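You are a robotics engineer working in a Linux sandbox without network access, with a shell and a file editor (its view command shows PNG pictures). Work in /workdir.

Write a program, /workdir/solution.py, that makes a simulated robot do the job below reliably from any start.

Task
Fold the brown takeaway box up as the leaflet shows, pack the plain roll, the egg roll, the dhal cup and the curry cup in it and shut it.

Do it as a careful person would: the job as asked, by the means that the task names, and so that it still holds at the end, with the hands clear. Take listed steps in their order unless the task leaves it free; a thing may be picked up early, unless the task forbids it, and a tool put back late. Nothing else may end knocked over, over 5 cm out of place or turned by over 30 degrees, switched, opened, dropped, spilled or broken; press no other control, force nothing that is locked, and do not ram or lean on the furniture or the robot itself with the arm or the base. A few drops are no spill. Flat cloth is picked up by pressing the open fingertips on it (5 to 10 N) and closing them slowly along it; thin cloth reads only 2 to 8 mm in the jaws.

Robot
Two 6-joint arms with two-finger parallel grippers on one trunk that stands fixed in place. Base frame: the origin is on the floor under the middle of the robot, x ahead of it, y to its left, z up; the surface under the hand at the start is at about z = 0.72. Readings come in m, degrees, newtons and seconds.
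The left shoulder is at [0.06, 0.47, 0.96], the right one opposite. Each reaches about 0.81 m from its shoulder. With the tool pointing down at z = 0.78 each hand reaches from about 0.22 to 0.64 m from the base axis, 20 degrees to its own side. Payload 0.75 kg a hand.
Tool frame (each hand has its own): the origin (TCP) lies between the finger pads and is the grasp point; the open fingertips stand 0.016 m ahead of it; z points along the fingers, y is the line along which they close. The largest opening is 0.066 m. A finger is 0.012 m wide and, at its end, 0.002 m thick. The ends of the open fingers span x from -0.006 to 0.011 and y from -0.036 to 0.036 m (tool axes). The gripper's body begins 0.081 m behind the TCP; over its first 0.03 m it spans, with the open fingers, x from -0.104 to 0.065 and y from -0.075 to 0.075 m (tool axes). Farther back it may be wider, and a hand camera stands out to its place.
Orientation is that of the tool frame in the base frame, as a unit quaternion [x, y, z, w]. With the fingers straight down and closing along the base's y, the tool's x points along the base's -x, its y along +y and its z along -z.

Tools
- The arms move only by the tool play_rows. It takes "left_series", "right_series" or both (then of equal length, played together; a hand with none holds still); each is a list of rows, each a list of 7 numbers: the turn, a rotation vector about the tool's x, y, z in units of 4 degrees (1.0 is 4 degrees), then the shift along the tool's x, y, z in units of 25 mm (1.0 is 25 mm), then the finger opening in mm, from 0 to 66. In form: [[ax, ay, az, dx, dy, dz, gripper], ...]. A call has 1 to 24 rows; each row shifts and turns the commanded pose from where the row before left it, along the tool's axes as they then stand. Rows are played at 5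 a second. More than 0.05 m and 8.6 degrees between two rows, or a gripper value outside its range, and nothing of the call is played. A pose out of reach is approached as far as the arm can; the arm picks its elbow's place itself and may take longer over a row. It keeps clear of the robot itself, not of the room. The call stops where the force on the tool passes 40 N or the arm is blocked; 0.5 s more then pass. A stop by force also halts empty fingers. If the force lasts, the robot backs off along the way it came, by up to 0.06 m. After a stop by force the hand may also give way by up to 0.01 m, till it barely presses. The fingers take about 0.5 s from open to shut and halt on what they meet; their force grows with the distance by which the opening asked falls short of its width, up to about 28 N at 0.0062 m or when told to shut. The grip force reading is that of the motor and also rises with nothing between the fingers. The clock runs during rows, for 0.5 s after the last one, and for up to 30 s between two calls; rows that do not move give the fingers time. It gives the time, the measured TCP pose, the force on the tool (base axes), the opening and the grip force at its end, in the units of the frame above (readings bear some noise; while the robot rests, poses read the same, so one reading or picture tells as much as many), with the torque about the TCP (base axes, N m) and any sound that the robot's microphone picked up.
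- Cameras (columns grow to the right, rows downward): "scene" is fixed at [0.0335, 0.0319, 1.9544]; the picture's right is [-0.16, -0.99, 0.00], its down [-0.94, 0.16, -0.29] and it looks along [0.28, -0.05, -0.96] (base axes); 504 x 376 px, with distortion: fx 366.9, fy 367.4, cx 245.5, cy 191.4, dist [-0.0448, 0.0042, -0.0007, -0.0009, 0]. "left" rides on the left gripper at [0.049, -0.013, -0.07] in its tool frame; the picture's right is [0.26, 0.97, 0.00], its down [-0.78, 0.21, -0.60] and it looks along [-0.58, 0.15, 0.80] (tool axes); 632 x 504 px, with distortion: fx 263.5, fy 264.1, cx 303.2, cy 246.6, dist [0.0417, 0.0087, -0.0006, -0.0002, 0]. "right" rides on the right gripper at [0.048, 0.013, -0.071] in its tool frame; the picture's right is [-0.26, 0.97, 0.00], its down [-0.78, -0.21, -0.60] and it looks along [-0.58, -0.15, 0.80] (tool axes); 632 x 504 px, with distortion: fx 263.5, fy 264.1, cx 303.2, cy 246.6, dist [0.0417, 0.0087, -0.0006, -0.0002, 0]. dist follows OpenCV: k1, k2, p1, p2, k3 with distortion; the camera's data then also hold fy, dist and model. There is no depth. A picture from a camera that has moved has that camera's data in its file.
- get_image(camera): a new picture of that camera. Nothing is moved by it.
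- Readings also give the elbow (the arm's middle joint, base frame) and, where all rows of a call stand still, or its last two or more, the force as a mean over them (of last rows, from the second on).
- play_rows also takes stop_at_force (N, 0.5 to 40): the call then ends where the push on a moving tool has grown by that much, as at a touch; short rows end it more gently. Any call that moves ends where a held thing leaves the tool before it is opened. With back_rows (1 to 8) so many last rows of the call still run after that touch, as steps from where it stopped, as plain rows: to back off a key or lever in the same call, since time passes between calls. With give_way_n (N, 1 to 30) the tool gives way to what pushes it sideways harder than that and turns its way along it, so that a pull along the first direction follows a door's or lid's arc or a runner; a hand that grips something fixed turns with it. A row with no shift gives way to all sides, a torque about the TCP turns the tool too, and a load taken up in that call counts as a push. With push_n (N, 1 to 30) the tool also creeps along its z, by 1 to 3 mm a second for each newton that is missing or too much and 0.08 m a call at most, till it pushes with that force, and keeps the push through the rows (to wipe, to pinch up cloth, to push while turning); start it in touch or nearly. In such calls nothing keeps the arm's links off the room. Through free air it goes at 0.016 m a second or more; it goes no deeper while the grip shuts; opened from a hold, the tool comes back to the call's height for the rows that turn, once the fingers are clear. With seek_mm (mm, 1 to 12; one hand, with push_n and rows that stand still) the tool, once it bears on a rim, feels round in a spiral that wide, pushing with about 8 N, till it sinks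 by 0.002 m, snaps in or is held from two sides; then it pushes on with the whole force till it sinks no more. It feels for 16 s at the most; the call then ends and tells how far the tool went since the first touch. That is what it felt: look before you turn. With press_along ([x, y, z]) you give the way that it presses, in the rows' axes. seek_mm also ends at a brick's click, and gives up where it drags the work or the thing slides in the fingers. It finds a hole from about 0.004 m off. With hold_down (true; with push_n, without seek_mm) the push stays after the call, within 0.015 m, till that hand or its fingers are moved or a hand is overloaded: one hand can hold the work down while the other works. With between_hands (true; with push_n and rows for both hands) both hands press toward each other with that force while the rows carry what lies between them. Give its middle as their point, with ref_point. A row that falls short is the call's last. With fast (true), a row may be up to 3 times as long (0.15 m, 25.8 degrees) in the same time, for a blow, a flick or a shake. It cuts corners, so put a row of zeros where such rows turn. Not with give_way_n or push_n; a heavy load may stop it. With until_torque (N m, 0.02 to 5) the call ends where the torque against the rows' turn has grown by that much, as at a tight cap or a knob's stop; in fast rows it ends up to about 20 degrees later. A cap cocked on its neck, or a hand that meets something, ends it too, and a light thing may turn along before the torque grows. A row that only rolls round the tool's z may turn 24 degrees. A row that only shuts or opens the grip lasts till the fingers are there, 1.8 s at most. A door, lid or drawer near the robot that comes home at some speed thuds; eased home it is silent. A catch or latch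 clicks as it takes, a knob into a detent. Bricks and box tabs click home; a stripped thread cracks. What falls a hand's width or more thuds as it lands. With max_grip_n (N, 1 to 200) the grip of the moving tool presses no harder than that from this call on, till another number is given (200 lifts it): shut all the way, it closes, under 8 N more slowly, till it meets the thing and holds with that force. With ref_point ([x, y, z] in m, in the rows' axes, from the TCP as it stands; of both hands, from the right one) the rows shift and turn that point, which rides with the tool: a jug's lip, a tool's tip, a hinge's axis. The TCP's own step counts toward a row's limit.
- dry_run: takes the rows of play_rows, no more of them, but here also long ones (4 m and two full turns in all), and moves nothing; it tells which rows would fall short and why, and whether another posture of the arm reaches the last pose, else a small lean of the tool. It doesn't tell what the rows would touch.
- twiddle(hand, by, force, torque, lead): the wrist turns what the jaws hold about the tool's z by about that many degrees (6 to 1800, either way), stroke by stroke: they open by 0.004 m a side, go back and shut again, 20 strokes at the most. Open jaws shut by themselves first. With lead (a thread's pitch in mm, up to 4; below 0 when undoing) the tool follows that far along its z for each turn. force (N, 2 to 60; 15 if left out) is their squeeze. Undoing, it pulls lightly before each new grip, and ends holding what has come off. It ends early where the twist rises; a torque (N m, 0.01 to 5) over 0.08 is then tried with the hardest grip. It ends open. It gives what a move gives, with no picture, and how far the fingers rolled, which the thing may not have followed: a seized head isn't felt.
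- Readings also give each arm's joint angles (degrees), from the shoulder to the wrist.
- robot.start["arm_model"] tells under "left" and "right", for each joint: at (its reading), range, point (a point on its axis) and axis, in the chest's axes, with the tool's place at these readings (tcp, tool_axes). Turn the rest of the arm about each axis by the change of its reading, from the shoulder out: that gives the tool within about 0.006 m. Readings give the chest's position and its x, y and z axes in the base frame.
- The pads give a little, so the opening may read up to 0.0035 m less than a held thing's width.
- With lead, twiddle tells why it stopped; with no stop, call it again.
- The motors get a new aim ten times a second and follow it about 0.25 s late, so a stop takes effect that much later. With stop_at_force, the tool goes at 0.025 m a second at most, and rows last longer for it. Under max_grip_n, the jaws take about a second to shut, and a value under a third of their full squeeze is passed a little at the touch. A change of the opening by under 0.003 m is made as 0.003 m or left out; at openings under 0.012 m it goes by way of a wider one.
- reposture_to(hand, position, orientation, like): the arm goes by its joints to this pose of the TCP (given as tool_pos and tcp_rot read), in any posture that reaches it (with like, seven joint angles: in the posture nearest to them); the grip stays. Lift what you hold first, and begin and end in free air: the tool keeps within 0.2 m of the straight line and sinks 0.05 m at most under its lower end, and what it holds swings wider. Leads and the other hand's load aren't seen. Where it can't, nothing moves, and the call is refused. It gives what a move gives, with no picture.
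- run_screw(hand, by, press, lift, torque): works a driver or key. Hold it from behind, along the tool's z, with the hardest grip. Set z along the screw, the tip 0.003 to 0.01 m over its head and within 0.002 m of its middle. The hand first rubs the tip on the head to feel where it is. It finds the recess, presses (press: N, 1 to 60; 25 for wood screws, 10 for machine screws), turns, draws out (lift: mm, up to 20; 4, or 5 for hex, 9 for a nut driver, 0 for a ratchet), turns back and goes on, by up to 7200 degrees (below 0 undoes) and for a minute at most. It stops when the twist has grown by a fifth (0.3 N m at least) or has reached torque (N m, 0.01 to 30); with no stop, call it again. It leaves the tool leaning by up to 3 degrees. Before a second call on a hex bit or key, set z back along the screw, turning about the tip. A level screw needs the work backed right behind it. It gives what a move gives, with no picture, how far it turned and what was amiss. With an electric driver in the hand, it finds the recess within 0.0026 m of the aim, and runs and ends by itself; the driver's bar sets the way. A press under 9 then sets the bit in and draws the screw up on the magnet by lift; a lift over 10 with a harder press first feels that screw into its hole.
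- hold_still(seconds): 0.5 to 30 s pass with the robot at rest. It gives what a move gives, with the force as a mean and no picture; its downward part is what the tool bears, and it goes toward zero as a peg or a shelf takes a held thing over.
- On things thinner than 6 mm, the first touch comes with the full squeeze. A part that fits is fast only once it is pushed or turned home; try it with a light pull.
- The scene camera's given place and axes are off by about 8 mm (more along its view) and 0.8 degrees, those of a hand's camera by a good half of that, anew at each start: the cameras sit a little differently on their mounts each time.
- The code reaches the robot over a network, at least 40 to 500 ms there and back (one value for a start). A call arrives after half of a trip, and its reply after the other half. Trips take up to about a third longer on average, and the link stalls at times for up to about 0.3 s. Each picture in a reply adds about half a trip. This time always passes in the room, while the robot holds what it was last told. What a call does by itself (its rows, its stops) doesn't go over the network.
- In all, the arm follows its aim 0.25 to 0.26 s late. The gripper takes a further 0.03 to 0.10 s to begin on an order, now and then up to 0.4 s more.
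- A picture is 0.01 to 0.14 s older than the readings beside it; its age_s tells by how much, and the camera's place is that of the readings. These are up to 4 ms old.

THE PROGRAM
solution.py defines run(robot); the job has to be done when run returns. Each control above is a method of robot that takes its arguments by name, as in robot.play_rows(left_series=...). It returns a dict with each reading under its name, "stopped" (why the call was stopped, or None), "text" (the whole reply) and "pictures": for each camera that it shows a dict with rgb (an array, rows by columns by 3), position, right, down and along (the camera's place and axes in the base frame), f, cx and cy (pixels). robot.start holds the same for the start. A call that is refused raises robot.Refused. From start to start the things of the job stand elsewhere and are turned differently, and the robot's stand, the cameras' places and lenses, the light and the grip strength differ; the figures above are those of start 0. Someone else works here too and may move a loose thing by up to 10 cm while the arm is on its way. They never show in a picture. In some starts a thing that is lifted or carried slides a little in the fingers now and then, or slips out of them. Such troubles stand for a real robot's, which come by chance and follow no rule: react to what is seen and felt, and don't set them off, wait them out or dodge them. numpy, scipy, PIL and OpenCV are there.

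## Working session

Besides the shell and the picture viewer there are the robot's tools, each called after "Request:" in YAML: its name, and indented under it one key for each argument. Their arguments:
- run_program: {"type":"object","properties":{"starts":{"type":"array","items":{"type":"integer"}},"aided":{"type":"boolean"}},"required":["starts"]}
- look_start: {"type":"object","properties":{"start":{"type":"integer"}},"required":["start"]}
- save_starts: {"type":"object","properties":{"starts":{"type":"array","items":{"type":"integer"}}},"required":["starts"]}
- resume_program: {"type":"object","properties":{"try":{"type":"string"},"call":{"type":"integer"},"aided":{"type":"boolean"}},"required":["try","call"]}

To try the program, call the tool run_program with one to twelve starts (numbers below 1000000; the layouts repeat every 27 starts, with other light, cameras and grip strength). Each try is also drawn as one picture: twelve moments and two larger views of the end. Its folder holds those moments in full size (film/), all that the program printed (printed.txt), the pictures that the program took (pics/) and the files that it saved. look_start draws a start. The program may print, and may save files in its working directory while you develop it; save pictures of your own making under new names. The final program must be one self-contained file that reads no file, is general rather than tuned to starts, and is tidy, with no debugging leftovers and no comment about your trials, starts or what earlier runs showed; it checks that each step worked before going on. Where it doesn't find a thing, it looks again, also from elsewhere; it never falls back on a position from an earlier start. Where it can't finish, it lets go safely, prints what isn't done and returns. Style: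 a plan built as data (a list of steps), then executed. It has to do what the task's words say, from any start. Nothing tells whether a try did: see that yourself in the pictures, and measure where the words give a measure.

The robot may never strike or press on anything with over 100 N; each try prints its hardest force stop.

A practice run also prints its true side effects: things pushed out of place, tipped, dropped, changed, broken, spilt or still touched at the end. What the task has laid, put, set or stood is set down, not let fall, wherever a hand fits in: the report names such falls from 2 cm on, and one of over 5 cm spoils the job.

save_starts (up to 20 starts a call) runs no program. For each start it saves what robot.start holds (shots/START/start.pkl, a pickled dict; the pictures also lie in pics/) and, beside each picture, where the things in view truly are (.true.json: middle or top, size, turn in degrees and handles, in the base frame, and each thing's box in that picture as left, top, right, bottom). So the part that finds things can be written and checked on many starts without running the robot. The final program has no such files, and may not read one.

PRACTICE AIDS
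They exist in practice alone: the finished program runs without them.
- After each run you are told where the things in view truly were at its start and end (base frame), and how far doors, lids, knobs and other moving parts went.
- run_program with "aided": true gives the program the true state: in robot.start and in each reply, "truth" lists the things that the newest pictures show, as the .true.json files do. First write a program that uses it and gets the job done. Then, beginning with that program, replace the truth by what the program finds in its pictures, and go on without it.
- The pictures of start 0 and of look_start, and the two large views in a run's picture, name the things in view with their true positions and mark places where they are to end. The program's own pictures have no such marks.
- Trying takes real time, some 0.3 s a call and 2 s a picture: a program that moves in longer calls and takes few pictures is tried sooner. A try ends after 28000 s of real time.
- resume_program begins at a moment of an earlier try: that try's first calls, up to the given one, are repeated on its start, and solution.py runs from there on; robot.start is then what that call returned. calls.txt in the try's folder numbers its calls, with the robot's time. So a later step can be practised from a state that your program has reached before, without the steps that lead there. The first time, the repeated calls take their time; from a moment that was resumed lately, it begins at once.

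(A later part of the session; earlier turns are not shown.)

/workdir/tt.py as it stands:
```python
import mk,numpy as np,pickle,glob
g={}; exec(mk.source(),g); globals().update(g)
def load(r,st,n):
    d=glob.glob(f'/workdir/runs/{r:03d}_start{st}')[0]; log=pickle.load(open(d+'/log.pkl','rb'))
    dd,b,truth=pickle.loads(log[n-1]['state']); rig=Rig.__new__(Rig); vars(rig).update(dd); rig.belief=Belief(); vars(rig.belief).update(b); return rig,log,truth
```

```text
truly, at the start (base frame, m): brown takeaway box middle [0.502, 0.264, 0.721], turned 13.0 degrees; plain roll middle [0.555, -0.011, 0.733], turned -93.0 degrees; brown takeaway box inside top [0.502, 0.266, 0.723], turned 13.0 degrees; egg roll middle [0.418, 0.017, 0.733], turned -95.0 degrees; dhal cup middle [0.302, -0.086, 0.734], turned -118.0 degrees; curry cup middle [0.387, -0.078, 0.734], turned 125.0 degrees; folded orange t-shirt middle [0.469, -0.322, 0.749], turned -89.0 degrees; brown takeaway box left back ear middle [0.359, 0.342, 0.721], turned to 0.0 degrees (shut 90.0, open 0.0); brown takeaway box left side middle [0.382, 0.237, 0.721], turned to 0.0 degrees (shut 90.0, open 0.0); folded orange t-shirt middle [0.476, -0.319, 0.729], turned -91.0 degrees; brown takeaway box back wall middle [0.479, 0.37, 0.721], turned to -0.0 degrees (shut 90.0, open 0.0); brown takeaway box left lid wing middle [0.345, 0.449, 0.721], turned to 0.0 degrees (shut 90.0, open 0.0); brown takeaway box left front ear middle [0.406, 0.132, 0.721], turned to -0.0 degrees (shut 90.0, open 0.0); brown takeaway box inner wall middle [0.539, 0.101, 0.721], turned to -0.0 degrees (shut 90.0, open 0.0); brown takeaway box lid middle [0.456, 0.47, 0.721], turned to 0.0 degrees (shut 90.0, open 0.0); brown takeaway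 box front wall middle [0.526, 0.159, 0.721], turned to -0.0 degrees (shut 90.0, open 0.0)
truly, at the end (base frame, m): yellow day tag middle [0.202, 0.693, 0.748], turned -90.0 degrees; blue tub lid middle [0.395, 0.71, 0.736], turned 0.0 degrees; peg holder middle [0.202, 0.735, 0.729], turned -90.0 degrees; folded orange t-shirt middle [0.469, -0.322, 0.749], turned -89.0 degrees; folded orange t-shirt middle [0.476, -0.319, 0.729], turned -91.0 degrees; brown takeaway box back wall middle [0.41, 0.245, 0.748], turned to 87.8 degrees (shut 90.0, open 0.0)
truly, parts that move: brown takeaway box left back ear turns from 90 (shut) to 0 (open) degrees: 0 at the start, -7.8 to 148.2 on the way, 89.9 at the end; brown takeaway box left side turns from 90 (shut) to 0 (open) degrees: 0 at the start, 0 to 138.4 on the way, 89.7 at the end; brown takeaway box back wall turns from 90 (shut) to 0 (open) degrees: -0 at the start, -1.8 to 90.5 on the way, 87.8 at the end; brown takeaway box left lid wing turns from 90 (shut) to 0 (open) degrees: 0 at the start, 0 to 162.5 on the way, 94.7 at the end; brown takeaway box left front ear turns from 90 (shut) to 0 (open) degrees: -0 at the start, -7.8 to 152.2 on the way, 89.6 at the end; brown takeaway box inner wall turns from 90 (shut) to 0 (open) degrees: -0 at the start, -0 to 108.7 on the way, 101.4 at the end; brown takeaway box lid turns from 90 (shut) to 0 (open) degrees: 0 at the start, -1.6 to 94.7 on the way, 94.7 at the end; brown takeaway box front wall turns from 90 (shut) to 0 (open) degrees: -0 at the start, -0 to 90.6 on the way, 89.6 at the end

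start 39: the program ran to its end; ended at 2076 s after 860 calls; force stops 2, the hardest at 40 N; side effects: none; picture: runs/078_start39/film.png
truly, at the start (base frame, m): brown takeaway box middle [0.384, 0.166, 0.721], turned -10.0 degrees; plain roll middle [0.425, -0.055, 0.734], turned 85.0 degrees; brown takeaway box inside top [0.384, 0.167, 0.723], turned -10.0 degrees; egg roll middle [0.567, -0.107, 0.733], turned 73.0 degrees; dhal cup middle [0.344, -0.147, 0.734], turned -123.0 degrees; curry cup middle [0.453, -0.131, 0.734], turned 146.0 degrees; brown takeaway box front wall middle [0.365, 0.059, 0.721], turned to -0.0 degrees (shut 90.0, open 0.0); folded orange t-shirt middle [0.469, -0.372, 0.749], turned -89.0 degrees; brown takeaway box wall top middle [0.359, 0.03, 0.721], turned to -0.0 degrees (shut 90.0, open 0.0); brown takeaway box left front ear middle [0.244, 0.082, 0.722], turned to -0.0 degrees (shut 90.0, open 0.0); brown takeaway box inner wall middle [0.354, 0.001, 0.721], turned to -0.0 degrees (shut 90.0, open 0.0); folded orange t-shirt middle [0.476, -0.369, 0.729], turned -91.0 degrees; brown takeaway box left side middle [0.263, 0.188, 0.721], turned to -0.0 degrees (shut 90.0, open 0.0); brown takeaway box right front ear middle [0.486, 0.038, 0.721], turned to 0.0 degrees (shut 90.0, open 0.0); brown takeaway box right side middle [0.505, 0.144, 0.721], turned to 0.0 degrees (shut 90.0, open 0.0); brown takeaway box back wall middle [0.403, 0.272, 0.721], turned to -0.0 degrees (shut 90.0, open 0.0)
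truly, at the end (base frame, m): brown takeaway box middle [0.423, 0.164, 0.721], turned 1.0 degrees; plain roll middle [0.473, 0.169, 0.736], turned -179.0 degrees; brown takeaway box inside top [0.423, 0.166, 0.723], turned 1.0 degrees; egg roll middle [0.37, 0.164, 0.736], turned 180.0 degrees; dhal cup middle [0.421, 0.136, 0.737], turned 118.0 degrees; curry cup middle [0.417, 0.2, 0.737], turned 27.0 degrees; blue tub lid middle [0.395, 0.661, 0.736], turned 0.0 degrees; yellow day tag middle [0.202, 0.643, 0.748], turned -90.0 degrees; peg holder middle [0.202, 0.685, 0.729], turned -90.0 degrees; folded orange t-shirt middle [0.469, -0.372, 0.749], turned -89.0 degrees; brown takeaway box lid flap middle [0.422, 0.24, 0.926], turned to 42.4 degrees (shut 90.0, open 0.0); folded orange t-shirt middle [0.476, -0.369, 0.729], turned -91.0 degrees; brown takeaway box lid middle [0.422, 0.269, 0.837], turned to 50.8 degrees (shut 90.0, open 0.0); brown takeaway box left lid wing middle [0.332, 0.247, 0.837], turned to 94.8 degrees (shut 90.0, open 0.0); brown takeaway box right lid wing middle [0.535, 0.268, 0.84], turned to 5.5 degrees (shut 90.0, open 0.0); brown takeaway box back wall middle [0.422, 0.264, 0.741], turned to 48.3 degrees (shut 90.0, open 0.0)
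truly, parts that move: brown takeaway box front wall turns from 90 (shut) to 0 (open) degrees: -0 at the start, -0 to 90.6 on the way, 89.7 at the end; brown takeaway box wall top turns from 90 (shut) to 0 (open) degrees: -0 at the start, -0 to 97.3 on the way, 74.5 at the end; brown takeaway box left front ear turns from 90 (shut) to 0 (open) degrees: -0 at the start, -7.4 to 152.3 on the way, 89.6 at the end; brown takeaway box inner wall turns from 90 (shut) to 0 (open) degrees: -0 at the start, -0 to 108.9 on the way, 104.4 at the end; brown takeaway box left side turns from 90 (shut) to 0 (open) degrees: -0 at the start, -0 to 138.2 on the way, 89 at the end; brown takeaway box right front ear turns from 90 (shut) to 0 (open) degrees: 0 at the start, -10.6 to 143.8 on the way, 89.6 at the end; brown takeaway box right side turns from 90 (shut) to 0 (open) degrees: 0 at the start, 0 to 139.8 on the way, 88.9 at the end; brown takeaway box back wall turns from 90 (shut) to 0 (open) degrees: -0 at the start, -2 to 90.5 on the way, 48.3 at the end

start 41: the program ran to its end; ended at 1889 s after 784 calls; force stops 1, the hardest at 40 N; side effects: none; picture: runs/078_start41/film.png
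truly, at the start (base frame, m): brown takeaway box middle [0.381, 0.246, 0.721], turned -22.0 degrees; plain roll middle [0.51, 0.014, 0.733], turned -91.0 degrees; brown takeaway box inside top [0.382, 0.248, 0.723], turned -22.0 degrees; egg roll middle [0.435, -0.065, 0.733], turned 97.0 degrees; dhal cup middle [0.319, -0.058, 0.734], turned 134.0 degrees; curry cup middle [0.627, -0.082, 0.734], turned -84.0 degrees; folded orange t-shirt middle [0.469, -0.322, 0.749], turned -89.0 degrees; folded orange t-shirt middle [0.476, -0.319, 0.729], turned -91.0 degrees; brown takeaway box back wall middle [0.423, 0.346, 0.721], turned to -0.0 degrees (shut 90.0, open 0.0); brown takeaway box left side middle [0.267, 0.293, 0.721], turned to 0.0 degrees (shut 90.0, open 0.0); brown takeaway box right side middle [0.495, 0.199, 0.721], turned to 0.0 degrees (shut 90.0, open 0.0); brown takeaway box left back ear middle [0.309, 0.393, 0.721], turned to 0.0 degrees (shut 90.0, open 0.0); brown takeaway box front wall middle [0.34, 0.146, 0.721], turned to -0.0 degrees (shut 90.0, open 0.0); brown takeaway box right back ear middle [0.536, 0.299, 0.721], turned to 0.0 degrees (shut 90.0, open 0.0); brown takeaway box inner wall middle [0.317, 0.092, 0.721], turned to -0.0 degrees (shut 90.0, open 0.0); brown takeaway box right front ear middle [0.454, 0.1, 0.721], turned to -0.0 degrees (shut 90.0, open 0.0)
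truly, at the end (base frame, m): brown takeaway box inside top [0.432, 0.169, 0.723], turned 0.0 degrees; brown takeaway box wall top middle [0.432, 0.089, 0.775], turned to 75.4 degrees (shut 90.0, open 0.0); brown takeaway box inner wall middle [0.432, 0.093, 0.75], turned to 103.6 degrees (shut 90.0, open 0.0); brown takeaway box front wall middle [0.432, 0.086, 0.748], turned to 89.7 degrees (shut 90.0, open 0.0); brown takeaway box lid flap middle [0.432, 0.098, 0.746], turned to 85.1 degrees (shut 90.0, open 0.0); brown takeaway box lid middle [0.432, 0.175, 0.771], turned to 94.7 degrees (shut 90.0, open 0.0); brown takeaway box right lid wing middle [0.523, 0.172, 0.751], turned to 92.9 degrees (shut 90.0, open 0.0); brown takeaway box right side middle [0.529, 0.168, 0.748], turned to 89.7 degrees (shut 90.0, open 0.0); brown takeaway box left lid wing middle [0.341, 0.172, 0.751], turned to 92.5 degrees (shut 90.0, open 0.0); brown takeaway box left side middle [0.335, 0.168, 0.748], turned to 89.7 degrees (shut 90.0, open 0.0); blue tub lid middle [0.395, 0.71, 0.736], turned 0.0 degrees; yellow day tag middle [0.202, 0.693, 0.748], turned -90.0 degrees; brown takeaway box back wall middle [0.432, 0.25, 0.748], turned to 87.8 degrees (shut 90.0, open 0.0); peg holder middle [0.202, 0.735, 0.729], turned -90.0 degrees; leaflet middle [0.749, 0.174, 0.841], turned -89.0 degrees; folded orange t-shirt middle [0.469, -0.322, 0.749], turned -89.0 degrees
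truly, parts that move: brown takeaway box back wall turns from 90 (shut) to 0 (open) degrees: -0 at the start, -2 to 90.5 on the way, 87.8 at the end; brown takeaway box left side turns from 90 (shut) to 0 (open) degrees: 0 at the start, 0 to 139.6 on the way, 89.7 at the end; brown takeaway box right side turns from 90 (shut) to 0 (open) degrees: 0 at the start, 0 to 138.3 on the way, 89.7 at the end; brown takeaway box left back ear turns from 90 (shut) to 0 (open) degrees: 0 at the start, -10.3 to 146.8 on the way, 90 at the end; brown takeaway box front wall turns from 90 (shut) to 0 (open) degrees: -0 at the start, -0 to 90.7 on the way, 89.7 at the end; brown takeaway box right back ear turns from 90 (shut) to 0 (open) degrees: 0 at the start, -10 to 133.8 on the way, 89.9 at the end; brown takeaway box inner wall turns from 90 (shut) to 0 (open) degrees: -0 at the start, -0 to 109.4 on the way, 103.6 at the end; brown takeaway box right front ear turns from 90 (shut) to 0 (open) degrees: -0 at the start, -10 to 143.2 on the way, 89.6 at the end

start 43: the program ran to its end; ended at 2174 s after 862 calls; force stops 1, the hardest at 40 N; side effects: none; picture: runs/078_start43/film.png
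truly, at the start (base frame, m): brown takeaway box middle [0.467, 0.192, 0.721], turned 18.0 degrees; plain roll middle [0.528, -0.052, 0.733], turned -111.0 degrees; brown takeaway box inside top [0.467, 0.193, 0.723], turned 18.0 degrees; egg roll middle [0.584, -0.136, 0.733], turned -90.0 degrees; dhal cup middle [0.359, -0.048, 0.734], turned -127.0 degrees; curry cup middle [0.351, -0.148, 0.734], turned 170.0 degrees; folded orange t-shirt middle [0.519, -0.372, 0.749], turned -89.0 degrees; brown takeaway box left side middle [0.35, 0.154, 0.721], turned to 0.0 degrees (shut 90.0, open 0.0); folded orange t-shirt middle [0.526, -0.369, 0.729], turned -91.0 degrees; brown takeaway box left front ear middle [0.383, 0.052, 0.721], turned to -0.0 degrees (shut 90.0, open 0.0); brown takeaway box left back ear middle [0.318, 0.257, 0.721], turned to 0.0 degrees (shut 90.0, open 0.0); brown takeaway box inner wall middle [0.518, 0.032, 0.721], turned to -0.0 degrees (shut 90.0, open 0.0); brown takeaway box wall top middle [0.509, 0.06, 0.721], turned to -0.0 degrees (shut 90.0, open 0.0); brown takeaway box back wall middle [0.435, 0.295, 0.721], turned to -0.0 degrees (shut 90.0, open 0.0); brown takeaway box front wall middle [0.5, 0.088, 0.721], turned to -0.0 degrees (shut 90.0, open 0.0); brown takeaway box left lid wing middle [0.295, 0.362, 0.721], turned to 0.0 degrees (shut 90.0, open 0.0)
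truly, at the end (base frame, m): yellow day tag middle [0.252, 0.643, 0.748], turned -90.0 degrees; peg holder middle [0.252, 0.685, 0.729], turned -90.0 degrees; blue tub lid middle [0.446, 0.666, 0.736], turned 1.0 degrees; folded orange t-shirt middle [0.519, -0.372, 0.749], turned -89.0 degrees; folded orange t-shirt middle [0.526, -0.369, 0.729], turned -91.0 degrees; long divider middle [0.321, 0.91, 0.743], turned -90.0 degrees; short divider middle [0.285, 0.91, 0.743], turned -90.0 degrees; short divider middle [0.249, 0.91, 0.743], turned -90.0 degrees; brown takeaway box back wall middle [0.412, 0.252, 0.748], turned to 87.8 degrees (shut 90.0, open 0.0); divider rack middle [0.285, 0.91, 0.729], turned -90.0 degrees
truly, parts that move: brown takeaway box left side turns from 90 (shut) to 0 (open) degrees: 0 at the start, 0 to 142.4 on the way, 89.7 at the end; brown takeaway box left front ear turns from 90 (shut) to 0 (open) degrees: -0 at the start, -18.1 to 150.1 on the way, 89.6 at the end; brown takeaway box left back ear turns from 90 (shut) to 0 (open) degrees: 0 at the start, -18.1 to 147.9 on the way, 89.7 at the end; brown takeaway box inner wall turns from 90 (shut) to 0 (open) degrees: -0 at the start, -0 to 109.5 on the way, 98.9 at the end; brown takeaway box wall top turns from 90 (shut) to 0 (open) degrees: -0 at the start, -0 to 97.4 on the way, 80.2 at the end; brown takeaway box back wall turns from 90 (shut) to 0 (open) degrees: -0 at the start, -2.1 to 90.5 on the way, 87.8 at the end; brown takeaway box front wall turns from 90 (shut) to 0 (open) degrees: -0 at the start, -0 to 90.7 on the way, 89.6 at the end; brown takeaway box left lid wing turns from 90 (shut) to 0 (open) degrees: 0 at the start, 0 to 162.5 on the way, 94.4 at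 the end

start 46: the program ran to its end; ended at 1593 s after 679 calls; force stops 0; side effects: none; picture: runs/078_start46/film.png
truly, at the start (base frame, m): brown takeaway box middle [0.441, 0.344, 0.721], turned 10.0 degrees; plain roll middle [0.42, 0.048, 0.733], turned -93.0 degrees; brown takeaway box inside top [0.44, 0.346, 0.723], turned 10.0 degrees; egg roll middle [0.598, 0.059, 0.733], turned -90.0 degrees; dhal cup middle [0.305, -0.014, 0.734], turned -155.0 degrees; curry cup middle [0.288, 0.093, 0.734], turned 8.0 degrees; brown takeaway box left side middle [0.319, 0.323, 0.721], turned to 0.0 degrees (shut 90.0, open 0.0); brown takeaway box front wall middle [0.459, 0.237, 0.721], turned to -0.0 degrees (shut 90.0, open 0.0); brown takeaway box back wall middle [0.423, 0.451, 0.721], turned to -0.0 degrees (shut 90.0, open 0.0); brown takeaway box left front ear middle [0.337, 0.217, 0.721], turned to -0.0 degrees (shut 90.0, open 0.0); brown takeaway box left back ear middle [0.302, 0.429, 0.721], turned to 0.0 degrees (shut 90.0, open 0.0); brown takeaway box wall top middle [0.464, 0.208, 0.721], turned to -0.0 degrees (shut 90.0, open 0.0); brown takeaway box inner wall middle [0.469, 0.179, 0.721], turned to -0.0 degrees (shut 90.0, open 0.0); brown takeaway box right side middle [0.562, 0.364, 0.721], turned to 0.0 degrees (shut 90.0, open 0.0); brown takeaway box right front ear middle [0.58, 0.258, 0.721], turned to -0.0 degrees (shut 90.0, open 0.0); brown takeaway box right back ear middle [0.544, 0.47, 0.721], turned to 0.0 degrees (shut 90.0, open 0.0)
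truly, at the end (base frame, m): brown takeaway box middle [0.416, 0.217, 0.721], turned 1.0 degrees; plain roll middle [0.468, 0.222, 0.736], turned 1.0 degrees; brown takeaway box inside top [0.415, 0.219, 0.723], turned 1.0 degrees; egg roll middle [0.363, 0.219, 0.736], turned 1.0 degrees; dhal cup middle [0.416, 0.194, 0.737], turned 85.0 degrees; curry cup middle [0.275, 0.092, 0.734], turned 9.0 degrees; brown takeaway box right side middle [0.513, 0.218, 0.748], turned to 88.8 degrees (shut 90.0, open 0.0); brown takeaway box right back ear middle [0.482, 0.297, 0.749], turned to 89.1 degrees (shut 90.0, open 0.0); brown takeaway box wall top middle [0.416, 0.139, 0.775], turned to 82.0 degrees (shut 90.0, open 0.0); brown takeaway box right lid wing middle [0.524, 0.407, 0.801], turned to 19.2 degrees (shut 90.0, open 0.0); brown takeaway box inner wall middle [0.416, 0.142, 0.749], turned to 97.1 degrees (shut 90.0, open 0.0); brown takeaway box lid middle [0.413, 0.406, 0.794], turned to -0.8 degrees (shut 90.0, open 0.0); brown takeaway box front wall middle [0.417, 0.135, 0.748], turned to 89.5 degrees (shut 90.0, open 0.0); brown takeaway box back wall middle [0.414, 0.321, 0.737], turned to 34.3 degrees (shut 90.0, open 0.0); brown takeaway box left back ear middle [0.347, 0.296, 0.749], turned to 87.0 degrees (shut 90.0, open 0.0); brown takeaway box lid flap middle [0.412, 0.471, 0.858], turned to 52.4 degrees (shut 90.0, open 0.0)
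truly, parts that move: brown takeaway box left side turns from 90 (shut) to 0 (open) degrees: 0 at the start, 0 to 142.4 on the way, 88.7 at the end; brown takeaway box front wall turns from 90 (shut) to 0 (open) degrees: -0 at the start, -0 to 90.6 on the way, 89.5 at the end; brown takeaway box back wall turns from 90 (shut) to 0 (open) degrees: -0 at the start, -2 to 82.7 on the way, 34.3 at the end; brown takeaway box left front ear turns from 90 (shut) to 0 (open) degrees: -0 at the start, -17.5 to 150.6 on the way, 89.7 at the end; brown takeaway box left back ear turns from 90 (shut) to 0 (open) degrees: 0 at the start, -17.5 to 148.1 on the way, 87 at the end; brown takeaway box wall top turns from 90 (shut) to 0 (open) degrees: -0 at the start, -0 to 97 on the way, 82 at the end; brown takeaway box inner wall turns from 90 (shut) to 0 (open) degrees: -0 at the start, -0 to 109 on the way, 97.1 at the end; brown takeaway box right side turns from 90 (shut) to 0 (open) degrees: 0 at the start, 0 to 142 on the way, 88.8 at the end

start 48: the program ran to its end; ended at 2229 s after 832 calls; force stops 1, the hardest at 40 N; side effects: none; picture: runs/078_start48/film.png
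truly, at the start (base frame, m): brown takeaway box middle [0.401, 0.282, 0.721], turned -1.0 degrees; plain roll middle [0.555, 0.045, 0.733], turned 78.0 degrees; brown takeaway box inside top [0.401, 0.284, 0.723], turned -1.0 degrees; egg roll middle [0.574, -0.026, 0.733], turned -89.0 degrees; dhal cup middle [0.281, 0.044, 0.734], turned 83.0 degrees; curry cup middle [0.39, -0.028, 0.734], turned 170.0 degrees; brown takeaway box inner wall middle [0.399, 0.114, 0.721], turned to -0.0 degrees (shut 90.0, open 0.0); brown takeaway box wall top middle [0.399, 0.144, 0.721], turned to -0.0 degrees (shut 90.0, open 0.0); brown takeaway box front wall middle [0.4, 0.174, 0.721], turned to -0.0 degrees (shut 90.0, open 0.0); brown takeaway box left front ear middle [0.277, 0.176, 0.721], turned to -0.0 degrees (shut 90.0, open 0.0); brown takeaway box back wall middle [0.403, 0.39, 0.721], turned to -0.0 degrees (shut 90.0, open 0.0); brown takeaway box right back ear middle [0.526, 0.388, 0.721], turned to 0.0 degrees (shut 90.0, open 0.0); brown takeaway box lid middle [0.404, 0.493, 0.721], turned to 0.0 degrees (shut 90.0, open 0.0); folded orange t-shirt middle [0.469, -0.272, 0.749], turned -89.0 degrees; brown takeaway box right lid wing middle [0.517, 0.495, 0.721], turned to 0.0 degrees (shut 90.0, open 0.0); folded orange t-shirt middle [0.476, -0.269, 0.729], turned -91.0 degrees
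truly, at the end (base frame, m): brown takeaway box middle [0.428, 0.164, 0.721], turned -1.0 degrees; plain roll middle [0.479, 0.167, 0.736], turned 179.0 degrees; brown takeaway box inside top [0.428, 0.166, 0.723], turned -1.0 degrees; egg roll middle [0.376, 0.171, 0.736], turned -1.0 degrees; dhal cup middle [0.426, 0.137, 0.737], turned -38.0 degrees; curry cup middle [0.427, 0.201, 0.737], turned -131.0 degrees; blue tub lid middle [0.395, 0.76, 0.736], turned 0.0 degrees; yellow day tag middle [0.202, 0.743, 0.748], turned -90.0 degrees; brown takeaway box lid flap middle [0.429, 0.238, 0.927], turned to 38.7 degrees (shut 90.0, open 0.0); brown takeaway box lid middle [0.43, 0.268, 0.837], turned to 51.3 degrees (shut 90.0, open 0.0); brown takeaway box left lid wing middle [0.339, 0.249, 0.837], turned to 94.2 degrees (shut 90.0, open 0.0); peg holder middle [0.202, 0.785, 0.729], turned -90.0 degrees; brown takeaway box right lid wing middle [0.542, 0.264, 0.84], turned to 4.4 degrees (shut 90.0, open 0.0); folded orange t-shirt middle [0.469, -0.272, 0.749], turned -89.0 degrees; brown takeaway box back wall middle [0.43, 0.263, 0.741], turned to 48.4 degrees (shut 90.0, open 0.0); brown takeaway box left back ear middle [0.362, 0.245, 0.749], turned to 87.2 degrees (shut 90.0, open 0.0)
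truly, parts that move: brown takeaway box inner wall turns from 90 (shut) to 0 (open) degrees: -0 at the start, -0 to 109.3 on the way, 101.6 at the end; brown takeaway box wall top turns from 90 (shut) to 0 (open) degrees: -0 at the start, -0 to 98 on the way, 77.5 at the end; brown takeaway box front wall turns from 90 (shut) to 0 (open) degrees: -0 at the start, -0.1 to 90.6 on the way, 89.6 at the end; brown takeaway box left front ear turns from 90 (shut) to 0 (open) degrees: -0 at the start, -17 to 150.8 on the way, 89.6 at the end; brown takeaway box back wall turns from 90 (shut) to 0 (open) degrees: -0 at the start, -1.9 to 90.5 on the way, 48.4 at the end; brown takeaway box right back ear turns from 90 (shut) to 0 (open) degrees: 0 at the start, -9.2 to 134 on the way, 89.5 at the end; brown takeaway box lid turns from 90 (shut) to 0 (open) degrees: 0 at the start, -0.7 to 89.8 on the way, 51.3 at the end; brown takeaway box right lid wing turns from 90 (shut) to 0 (open) degrees: 0 at the start, 0 to 112.4 on the way, 4.4 at the end
```

```bash
cd /workdir; for s in 28 30 31 33 35 36 38 39 41 43 46 48; do echo "--- $s"; grep -nE "^[a-z].*: |^!!|^== end|^The box|^Not done|Traceback" runs/078_start$s/out.txt | cut -c1-190; done
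```

```text
--- 28
158:fold a side up: the right side does not stay up
257:fold a side up: the box does not show as it should
266:!! <run_path>.Trouble: the box does not show as it should
267:== end (after #245, 848s) RS=17 LS=-0 RFE=0 LFE=0 RBE=0 LBE=-0 FW=0 WT=-0 IW=-0 BW=0 lid=-0 RLW=1 LLW=0 LF=-0
--- 30
539:fold the right lid wing up: the right lid wing does not stay up
647:move the box away from the left shoulder: the box does not show as it should
764:set the box square: the box does not show as it should
776:set the box square: the box does not show as it should
788:!! <run_path>.Trouble: the box does not show as it should
789:== end (after #726, 2568s) RS=89 LS=89 RFE=90 LFE=90 RBE=90 LBE=86 FW=90 WT=80 IW=99 BW=-0 lid=0 RLW=19 LLW=96 LF=53
--- 31
357:fold the wall top and the inner wall over: a move was stopped: stopped in row 4 (left hand): the force on the tool passed its limit at 44 N (the readings are from after the stop); the co
420:fold the wall top and the inner wall over: the tabs did not click
483:!! <run_path>.Trouble: the tabs did not click
484:== end (after #458, 1451s) RS=89 LS=91 RFE=90 LFE=90 RBE=78 LBE=85 FW=90 WT=85 IW=94 BW=-0 lid=0 RLW=0 LLW=0 LF=1
--- 33
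508:fold the right lid wing up: the right lid wing does not stay up
663:fold the back wall up: the box does not show as it should
859:The box is folded, packed and shut.
861:== end (after #802, 2984s) RS=90 LS=90 RFE=90 LFE=90 RBE=90 LBE=90 FW=90 WT=82 IW=97 BW=88 lid=95 RLW=91 LLW=96 LF=85
--- 35
495:fold the right lid wing up: the right lid wing does not stay up
643:set the box square: the box does not show as it should
809:The box is folded, packed and shut.
811:== end (after #753, 2699s) RS=90 LS=90 RFE=90 LFE=90 RBE=90 LBE=90 FW=90 WT=82 IW=97 BW=88 lid=95 RLW=94 LLW=95 LF=85
--- 36
334:fold the wall top and the inner wall over: a move was stopped: stopped in row 6 (left hand): the force on the tool passed its limit at 40 N (the readings are from after the stop); the co
744:shut the lid: the lid does not stay down
783:shut the lid: the lid does not stay down
822:!! <run_path>.Trouble: the lid does not stay down
823:== end (after #770, 2673s) RS=89 LS=89 RFE=90 LFE=90 RBE=90 LBE=90 FW=90 WT=81 IW=98 BW=90 lid=89 RLW=-19 LLW=96 LF=91
--- 38
515:fold the right lid wing up: the right lid wing does not stay up
654:fold the right lid wing up: the right lid wing does not stay up
906:pack the curry cup: the box does not show as it should
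976:The box is folded, packed and shut.
978:== end (after #902, 3033s) RS=90 LS=90 RFE=90 LFE=90 RBE=90 LBE=90 FW=90 WT=78 IW=101 BW=88 lid=95 RLW=94 LLW=95 LF=85
--- 39
310:fold the wall top and the inner wall over: a move was stopped: stopped in row 6 (left hand): the force on the tool passed its limit at 40 N (the readings are from after the stop); the co
356:fold the wall top and the inner wall over: the inner wall does not go down
548:fold the right lid wing up: the right lid wing does not stay up
725:fold the back wall up: a move was stopped: stopped in row 23 (left hand): the force on the tool passed its limit at 40 N (the readings are from after the stop); the commanded pose is now
921:The box is folded, packed and shut.
923:== end (after #860, 2954s) RS=89 LS=89 RFE=90 LFE=90 RBE=89 LBE=86 FW=90 WT=74 IW=104 BW=48 lid=51 RLW=6 LLW=95 LF=42
--- 41
535:fold the right lid wing up: the right lid wing does not stay up
655:fold the back wall up: a move was stopped: stopped in row 23 (left hand): the force on the tool passed its limit at 40 N (the readings are from after the stop); the commanded pose is now
835:shut the lid: a move was stopped: out of reach, approached as far as the arm can: row 4 (row 4: the arm is stretched; short by 0.006 m and 0.0 degrees)
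836:shut the lid: the right hand does not reach there
838:shut the lid: the right hand does not reach there
840:shut the lid: the right hand does not reach there
842:Traceback (most recent call last):
863:== end (after #784, 2544s) RS=90 LS=90 RFE=90 LFE=90 RBE=90 LBE=90 FW=90 WT=75 IW=104 BW=88 lid=95 RLW=93 LLW=92 LF=85
--- 43
565:fold the right lid wing up: the right lid wing does not stay up
927:The box is folded, packed and shut.
929:== end (after #862, 2995s) RS=90 LS=90 RFE=90 LFE=90 RBE=90 LBE=90 FW=90 WT=80 IW=99 BW=88 lid=95 RLW=88 LLW=94 LF=85
--- 46
472:fold the right lid wing up: the box does not show as it should
687:pack the curry cup: the curry cup is nowhere to be seen
708:pack the curry cup: the curry cup is nowhere to be seen
729:!! <run_path>.Trouble: the curry cup is nowhere to be seen
730:== end (after #679, 2198s) RS=89 LS=89 RFE=90 LFE=90 RBE=89 LBE=87 FW=90 WT=82 IW=97 BW=34 lid=-1 RLW=19 LLW=96 LF=52
--- 48
505:fold the right lid wing up: the right lid wing does not stay up
730:fold the back wall up: a move was stopped: stopped in row 22 (left hand): the force on the tool passed its limit at 40 N (the readings are from after the stop); the commanded pose is now
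899:The box is folded, packed and shut.
901:== end (after #832, 3117s) RS=89 LS=89 RFE=90 LFE=90 RBE=90 LBE=87 FW=90 WT=78 IW=102 BW=48 lid=51 RLW=4 LLW=94 LF=39
```

```bash
cd /workdir && python3 sm.py 78/43 s17-17 'touch_down|travel' | cut -c1-150 | head -100
```

```text
== 17 fold the right lid wing up (after #407, 1376s)
#409 LOOK l m0.89 at 410,203,0 err 5,-3,-0.6
#412 work<stroke l 110,230,3 e-1,0,0 F8,2,14 w51.4/8 |
#413 work<stroke l 109,231,3 e-2,1,0 F11,2,25 w51.4/8 |
#414 work<stroke l 103,231,11 e-6,1,0 F13,0,28 w50.4/13 | box=408,201,3 RLW=22
#415 work<stroke l 113,229,3 e-5,-1,-1 F-11,2,25 w65.9/0 | RLW=5
#416 leave<stroke l 117,231,63 e0,2,-1 F0,1,-4 w65.9/0 |
#417 LOOK l m0.86 at 412,201,2 err 5,-1,-0.9 RLW=-0(5)
#420 work<stroke l 110,229,4 e-1,-1,1 F4,3,17 w49.9/9 | box=406,200,3
#421 work<stroke l 110,230,4 e-2,-1,1 F8,4,26 w49.9/9 |
#422 work<stroke l 97,229,22 e-3,-1,-1 F10,1,26 w41.0/12 | box=411,197,5 RLW=63
#423 work<stroke l 114,229,18 e-3,-1,1 F-4,2,23 w64.5/0 | RLW=25
#424 leave<stroke l 116,230,65 e-2,0,1 F-8,0,2 w65.9/0 |
#425 LOOK l m0.85 at 414,197,5 err 4,0,-1.4 RLW=27(25)
#428 work<stroke l 105,228,4 e-4,-2,1 F7,2,17 w45.1/10 | box=408,195,6
#429 work<stroke l 105,228,3 e-6,-2,0 F8,3,19 w45.1/9 |
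#430 work<stroke l 97,228,18 e-5,-2,-1 F5,1,29 w36.0/12 | box=410,194,7 RLW=75
#431 work<stroke l 116,228,14 e-3,-2,1 F-4,0,23 w65.0/0 | RLW=37
#432 leave<stroke l 115,229,63 e-4,0,-1 F-7,3,1 w65.9/0 |
#433 LOOK l m0.75 BAD at 414,193,6 err 5,0,-0.9 RLW=38(37)
#435 LOOK l m0.72 at 414,192,6 err 5,-1,-1.0 RLW=41(37)
#435 LOOK l m0.72 at 414,193,6 err 5,0,-0.9
#438 work<draw l 89,228,7 e1,-2,1 F6,-1,8 w2.9/0 | RLW=14
#439 draw |
#440 work<draw l 101,228,5 e-1,-3,1 F-6,1,10 w29.4/0 | box=412,199,10 RLW=0
#441 leave<draw l 100,231,95 e-2,2,-4 F-1,1,-4 w29.4/0 | RLW=13
#442 fold_flap l 100,231,96 e-2,2,-3 F0,1,-3 w65.4/0 |
#443 LOOK l m0.73 BAD at 417,199,9 err 5,0,-1.1 RLW=21(13)
#445 LOOK l m0.69 at 418,198,9 err 6,-1,-1.3 RLW=54(13)
#445 LOOK l m0.57 at 418,198,9 err 6,-1,-1.2
#449 work<stroke l 111,230,5 e1,0,1 F7,2,15 w49.1/6 |
#450 work<stroke l 110,230,4 e0,0,0 F10,2,17 w49.0/5 |
#451 work<stroke l 96,228,20 e-5,-1,-1 F3,0,27 w40.3/11 | box=415,194,12 RLW=61
#452 work<stroke l 115,228,15 e-1,-2,2 F-4,2,22 w65.1/0 | RLW=22
#453 leave<stroke l 115,230,63 e-1,1,-1 F-5,2,2 w65.9/0 |
#454 LOOK l m0.84 BAD at 420,194,11 err 6,0,-0.6 RLW=24(22)
#456 LOOK l m0.73 at 420,194,11 err 6,0,-0.6 RLW=27(22)
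#456 LOOK l m0.82 at 420,194,11 err 6,0,-0.7
#459 work<stroke l 108,230,4 e-1,0,1 F7,1,16 w46.2/10 |
#460 work<stroke l 108,230,4 e-2,0,0 F10,1,17 w46.2/10 |
#461 work<stroke l 97,228,19 e-5,-2,-1 F6,0,21 w37.1/11 | box=416,191,14 RLW=71
#462 work<stroke l 116,229,15 e-2,-1,1 F-6,1,24 w65.3/0 | RLW=31
#463 leave<stroke l 114,230,61 e-4,1,-3 F-5,3,1 w65.9/0 |
#464 LOOK l m0.75 BAD at 422,191,13 err 6,0,-0.7 RLW=41(31)
#466 LOOK l m0.74 at 422,190,13 err 6,-1,-0.6 RLW=34(31)
#466 LOOK l m0.72 at 422,191,13 err 6,0,-0.7
#469 work<stroke l 97,229,4 e-10,-1,1 F0,2,17 w29.1/4 | RLW=53
#470 work<stroke l 95,229,3 e-7,-1,0 F6,0,18 w25.3/2 | RLW=59
#471 work<stroke l 88,227,13 e-9,-3,-1 F0,-1,30 w22.7/0 | RLW=107
#472 work<stroke l 113,227,14 e-6,-3,0 F-10,3,28 w65.3/0 | RLW=55
#473 leave<stroke l 117,231,60 e-2,2,-4 F-7,3,1 w65.6/0 |
#474 LOOK l m0.82 BAD at 422,190,14 err 7,0,-0.4 RLW=56(55)
#476 LOOK l m0.75 at 421,190,14 err 6,0,-0.2 RLW=56(55)
#476 LOOK l m0.82 at 422,190,14 err 7,0,-0.5
#479 work<draw l 63,227,9 e2,-3,0 F5,-1,19 w10.9/0 | RLW=19
#480 draw |
#481 work<draw l 79,227,5 e1,-3,1 F-4,3,12 w42.2/1 | box=412,196,15 RLW=0
#482 leave<draw l 78,228,99 e1,0,0 F0,0,-3 w41.9/0 | RLW=19
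#483 fold_flap l 79,228,101 e1,-1,2 F0,0,-4 w65.9/0 |
#484 LOOK l m0.74 BAD at 419,195,14 err 7,-1,-1.2 RLW=27(19)
#486 LOOK l m0.67 at 421,194,14 err 9,-2,-1.4 RLW=54(19)
#486 LOOK l m0.60 BAD at 420,195,14 err 8,-1,-1.1
#489 work<draw l 89,226,6 e1,-4,1 F2,-2,15 w3.7/0 | RLW=15
#490 draw |
#491 work<draw l 102,227,5 e0,-3,1 F-4,1,10 w29.1/0 | RLW=0
#492 leave<draw l 101,229,97 e-1,0,-2 F-1,0,-4 w29.8/0 | RLW=17
#493 fold_flap l 101,229,98 e-1,0,-1 F1,1,-4 w65.8/0 |
#494 LOOK l m0.76 BAD at 419,195,15 err 7,0,-1.1 RLW=22(17)
#496 LOOK l m0.70 at 420,194,15 err 8,-1,-1.4 RBE=82(78) RLW=47(17)
#496 LOOK l m0.62 BAD at 419,195,15 err 7,0,-1.2
#499 work<draw l 87,228,6 e-1,-2,1 F3,0,12 w2.6/0 | box=412,196,17 RLW=14
#500 draw |
#501 work<draw l 102,229,5 e0,-1,2 F-5,2,10 w29.9/0 | RLW=0
#502 leave<draw l 100,231,98 e-2,2,-1 F-1,1,-4 w30.1/0 | RLW=16
#503 fold_flap l 100,231,98 e-2,2,0 F1,0,-3 w65.9/0 |
#504 LOOK l m0.75 BAD at 419,194,16 err 8,-1,-0.8 RLW=21(16)
#506 LOOK l m0.69 at 419,193,16 err 8,-2,-0.8 RBE=85(78) RLW=48(16)
#506 LOOK l m0.56 BAD at 419,194,16 err 8,-1,-0.8 RBE=84(78)
#509 work<draw l 88,227,7 e0,-3,2 F2,-1,12 w3.0/0 | box=415,194,20 RLW=12
#510 draw |
#511 work<draw l 101,228,5 e-1,-2,1 F-5,2,10 w30.2/0 | RLW=0
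#512 leave<draw l 102,230,98 e0,1,-1 F-1,0,-4 w30.2/0 | RLW=16
#513 fold_flap l 102,230,99 e0,1,0 F-1,1,-4 w65.9/0 |
#514 LOOK l m0.72 BAD at 423,193,19 err 8,-1,-1.2 RLW=19(16)
#516 LOOK l m0.71 at 423,191,18 err 8,-3,-1.5 RBE=85(78) RLW=48(16)
#516 LOOK l m0.55 BAD at 423,193,19 err 8,-1,-1.3 RBE=85(78)
#519 work<draw l 89,227,6 e1,-3,2 F1,-2,17 w2.9/0 | box=417,192,22
#520 draw |
#521 work<draw l 101,228,5 e-1,-2,1 F-6,2,11 w29.9/0 |
#522 leave<draw l 100,232,98 e-1,3,0 F0,1,-4 w30.2/0 | RLW=16
#523 fold_flap l 100,230,100 e-2,1,1 F1,-1,-3 w65.9/0 |
#524 LOOK l m0.80 BAD at 426,189,22 err 8,-2,-1.1 RBE=82(78) RLW=19(16)
#526 LOOK l m0.72 at 427,187,22 err 9,-4,-1.3 RBE=85(78) LBE=83(87) RLW=48(16)
#526 LOOK l m0.66 BAD at 425,189,22 err 7,-2,-1.0 RBE=85(78) LBE=83(87)
fold the right lid wing up: the right lid wing does not stay up
#527 let_go<recover l -21,68,227 e0,1,0 F0,0,-3 w65.9/0 |
#528 let_go<recover r -377,-668,256 e-3,3,0 F-1,1,0 w65.9/0 |
#530 LOOK s m0.96 at 422,185,22 err 4,-6,-0.5 RBE=85(78) RLW=46(16)
== 17 fold the right lid wing up (after #530, 1833s)
#532 LOOK l m0.77 at 422,185,22 err 4,-6,-0.6 RBE=84(78) LBE=82(87) RLW=45(16)
```

```bash
cd /workdir && python3 sm.py 78/43 c433-441 | cut -c1-150; python3 ov.py 2 0.9 78/43:409 78/43:433 78/43:435 78/43:445
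```

```text
#433 LOOK l m0.75 BAD at 414,193,6 err 5,0,-0.9 RLW=38(37)
#434 travel l -37,54,230 e0,1,1 F5,-3,1 w65.9/0 |
#435 LOOK l m0.72 at 414,192,6 err 5,-1,-1.0 RLW=41(37)
#435 LOOK l m0.72 at 414,193,6 err 5,0,-0.9
#436 touch_down<land l 111,226,10 e0,-1,-1 F-5,0,3 w45.0/0 | box=415,200,739,8,10 RLW=16
#437 touch_down<land l 110,228,5 e0,-2,1 F1,-1,22 w45.1/1 | box=414,200,8 RLW=0
#438 work<draw l 89,228,7 e1,-2,1 F6,-1,8 w2.9/0 | RLW=14
#439 draw |
#440 work<draw l 101,228,5 e-1,-3,1 F-6,1,10 w29.4/0 | box=412,199,10 RLW=0
#441 leave<draw l 100,231,95 e-2,2,-4 F-1,1,-4 w29.4/0 | RLW=13
78/43:409 m0.89 126
78/43:433 m0.75 126
78/43:435 m0.72 249 right lid wing=41(37)
78/43:445 m0.69 242 right lid wing=54(13)
```

View /workdir/v/a.png

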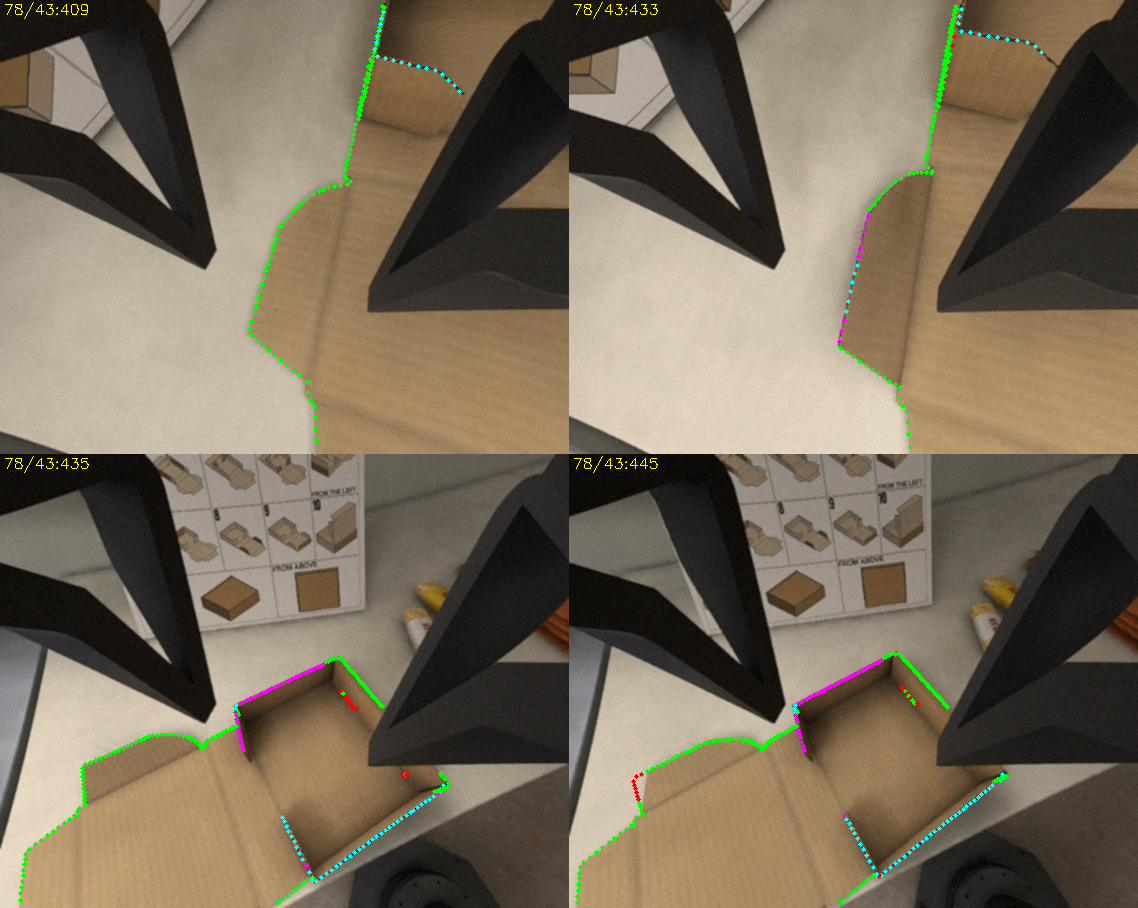

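```bash
cd /workdir && sed -n 1,112p src/d_track.py; cat ov.py
```

```text
# ---------------------------------------------------------------- the fingers in a hand's own picture

TIP = np.array([0.0038, 0.0, 0.016])  # middle of the fingertips' ends in the tool's frame
MOUNT_DOUBT = np.r_[0.003, 0.003, 0.0055, np.radians([0.3, 0.3, 0.3])]


def finger_edges(opening):
    """Points on the fingers' outline as their own camera sees it, and the outline's direction there."""
    points, ways = [], []
    for side in (-1, 1):
        corners = np.array([(-0.0168, 0.004, -0.03), (-0.0012, -0.0001, 0.016), (0.0088, -0.0001, 0.016),
                            (0.0088, 0.0014, 0.016), (0.0137, 0.0117, -0.008)])
        corners[:, 1] = side * (corners[:, 1] + opening / 2)
        for a, b, shares in ((0, 1, np.linspace(0.05, 0.95, 14)), (1, 2, np.linspace(0.2, 0.8, 6)),
                             (3, 4, np.linspace(0.1, 0.95, 10))):
            points += [corners[a] + (corners[b] - corners[a]) * share for share in shares]
            ways += [unit(corners[b] - corners[a]) * side] * len(shares)
    return np.array(points), np.array(ways)


def find_mount(picture, mount, opening):
    """The camera's true frame on the tool, from the open fingers, and the misfit in pixels."""
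    points, ways = finger_edges(opening)
    six = np.zeros(6)

    def pixels(six, points=points):
        return picture.project(apply(inverse(mount @ nudge(six)), points))

    for reach in (40, 25, 10, 4, 3):
        at = pixels(six)
        across = unit(pixels(six, points + ways * 1e-4) - at)[:, ::-1] * (1, -1)
        steps = np.arange(-reach, reach + 0.1, 0.5)
        shade = sample(np.minimum(picture.grey, 100) if reach > 5 else picture.grey,
                       at[:, None] + across[:, None] * steps[:, None])
        offset, strength = peak(np.gradient(shade, axis=1), steps)
        found = at + across * offset[:, None]
        for _ in range(3):
            miss = ((pixels(six) - found) * across).sum(axis=1)
            J = np.stack([((pixels(six + step) - pixels(six)) * across).sum(axis=1) / 1e-6
                          for step in np.eye(6) * 1e-6], axis=1)
            weight = (strength > 3) / (1 + (5 * miss / reach) ** 2) / (0.75 if reach < 5 else 12)
            six = six - np.linalg.solve(J.T @ (J * weight[:, None]) + np.diag(MOUNT_DOUBT ** -2),
                                        J.T @ (weight * miss) + six / MOUNT_DOUBT ** 2)
    return mount @ nudge(six), float(np.mean(np.minimum(np.abs(miss), 3)))


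def finger_mask(picture, mount, opening):
    """Where a hand's fingers stand in its own picture."""
    mask = np.zeros(picture.grey.shape, np.uint8)
    for side in (-1, 1):
        corners = np.array([(-0.0012, 0, 0.016), (0.0088, 0, 0.016), (0.0088, 0.0014, 0.016), (0.0137, 0.0117, -0.008),
                            (0.016, 0.03, -0.03), (0.016, 0.035, -0.055), (-0.04, 0.004, -0.085), (-0.04, 0.06, -0.085)])
        corners[:, 1] = side * (corners[:, 1] + opening / 2)
        cv2.fillConvexPoly(mask, cv2.convexHull(picture.project(apply(inverse(mount), corners)).astype(np.int32)), 1)
    return mask


# ---------------------------------------------------------------- the box in a picture

def covers(name, points):
    """Which points of the flat blank lie on this panel."""
    def within(loop):
        a, b = loop[:, None, :2], np.roll(loop, -1, axis=0)[:, None, :2]
        spans = (a[..., 1] > points[:, 1]) != (b[..., 1] > points[:, 1])
        rise = np.where(b[..., 1] == a[..., 1], 1, b[..., 1] - a[..., 1])
        cross = a[..., 0] + (points[:, 1] - a[..., 1]) * (b[..., 0] - a[..., 0]) / rise
        return (spans & (points[:, 0] < cross)).sum(axis=0) % 2 == 1
    on = within(OUTLINES[name])
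    return on & ~within(SLOTS[0]) & ~within(SLOTS[1]) if name == "floor" else on


def edge_samples(spacing=0.005):
    """Points along the panels' edges: panel, place, direction of the edge, the way out of the card, and whether it is cut."""
    rows = []
    for index, name in enumerate(PANELS):
        for loop in [OUTLINES[name]] + (SLOTS if name == "floor" else []):
            for a, b in zip(loop, np.roll(loop, -1, axis=0)):
                length = np.linalg.norm(b - a)
                if length > 0.008:
                    way, count = (b - a) / length, int(round(length / spacing))
                    rows += [[index, *(a + (b - a) * share), *way, way[1], -way[0], 0.0] for share in (np.arange(count) + 0.5) / count]
    rows = np.array(rows)
    cut = ~np.any([covers(name, rows[:, 1:3] + rows[:, 7:9] * 0.0008) for name in PANELS], axis=0)
    return rows[:, 0].astype(int), rows[:, 1:4], rows[:, 4:7], rows[:, 7:10], cut


EDGE_PANEL, EDGE_POINT, EDGE_WAY, EDGE_OUT, EDGE_CUT = edge_samples()
EDGE_FLUTED = EDGE_CUT & (np.abs(EDGE_WAY[:, 1]) > 0.7)  # cuts across the flutes show as dark, dashed lines
HANGS_ON = np.zeros((len(PANELS), len(CREASES)), bool)
for _k, _name in enumerate(CREASES):
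    HANGS_ON[_k + 1] = HANGS_ON[list(PANELS).index(PANELS[_name][0])]
    HANGS_ON[_k + 1, _k] = True


def first_hit(frames, eye, rays):
    """For rays from the eye, in the box's frame: how many of their lengths away the card is."""
    depth = np.full(len(rays), np.inf)
    for name in PANELS:
        back = inverse(frames[name])
        origin, ways = apply(back, eye), rays @ back[:3, :3].T
        t = -origin[2] / np.where(np.abs(ways[:, 2]) < 1e-9, 1e-9, ways[:, 2])
        hit = (t > 0) & (t < depth) & covers(name, origin[:2] + ways[:, :2] * t[:, None])
        depth[hit] = t[hit]
    return depth


def posed(frames, panels, vectors, weight=1.0):
    """Points (or directions, with weight 0) of the flat blank, carried along with their panels."""
    F = np.array([frames[name] for name in PANELS])[panels]
    return np.einsum("nij,nj->ni", F[:, :3, :3], vectors) + weight * F[:, :3, 3]
"""ov.py cols scale run/start:call[:fit][t] ... : refit logged looks and draw the outline (green matched, red not); t = with true angles"""
import sys,copy
from tt import *
import tt
def refit(spec):
    a=spec.rstrip('t').split(':'); r,st=map(int,a[0].split('/')); n=int(a[1]); k=int(a[2]) if len(a)>2 else 0
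    rig,log,tr=load(r,st,n); e=log[n-1]; before,moved,reach=e['fits'][k]; w=Belief(); vars(w).update(copy.deepcopy(before)); p=Picture(e['pic']); c=e['cam']
    if c!='scene': p.hide(finger_mask(p,w.mounts[c],rig.width(c)))
    true={k:tr.get('brown takeaway box '+k,{}).get('now',np.nan) for k in CREASES}
    if spec.endswith('t'):
        for k,v in true.items():
            if v==v: w.expect(k,v,2)
        moved={}
    for k in moved:
        if 'side' in k and len(moved)>1: w.expect(k,w.angles()[k],7)
    got=[]; f=Sight.fit
    def fit(s,*a):
        m=f(s,*a)
        if a[0][-1]==3: got.append((m,s))
        return m
    Sight.fit=fit; w.see_box(c,p,e['q'],reach,0); Sight.fit=f
    m,s=max(got,key=lambda x:x[0]); return p,s,m,true,c
if __name__=='__main__':
    cols,sc=int(sys.argv[1]),float(sys.argv[2]); ims=[]
    for spec in sys.argv[3:]:
        p,s,m,true,c=refit(spec); o=s.outline(s.x,EDGE_PANEL>=0); im=cv2.resize(np.clip(p.rgb,0,255).astype(np.uint8)[:,:,::-1],None,fx=sc,fy=sc,interpolation=cv2.INTER_CUBIC)
        ev=o.evidence(np.arange(-2,2.1,.5)).max(axis=1)
        for at,v,fl in zip(o.at,ev,o.fluted): cv2.circle(im,tuple(((at+.5)*sc).astype(int)),2,((255,255,0) if fl else (0,255,0)) if v>.4 else ((255,0,255) if fl else (0,0,255)),-1)
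        if c!='scene': im=cv2.rotate(im,cv2.ROTATE_180)
        A=s.belief.angles(s.x); print(spec,'m%.2f'%m,len(ev),*['%s=%.0f(%.0f)'%(k,A[k],v) for k,v in true.items() if abs(A[k]-v)>3]); cv2.putText(im,spec,(3,14),0,.5,(0,255,255),1); ims.append(im)
    h=max(i.shape[0] for i in ims); w=max(i.shape[1] for i in ims); M=np.zeros((-(-len(ims)//cols)*h,cols*w,3),np.uint8)
    for k,i in enumerate(ims): M[k//cols*h:k//cols*h+i.shape[0],k%cols*w:k%cols*w+i.shape[1]]=i
    cv2.imwrite('/workdir/v/a.png',M)
```

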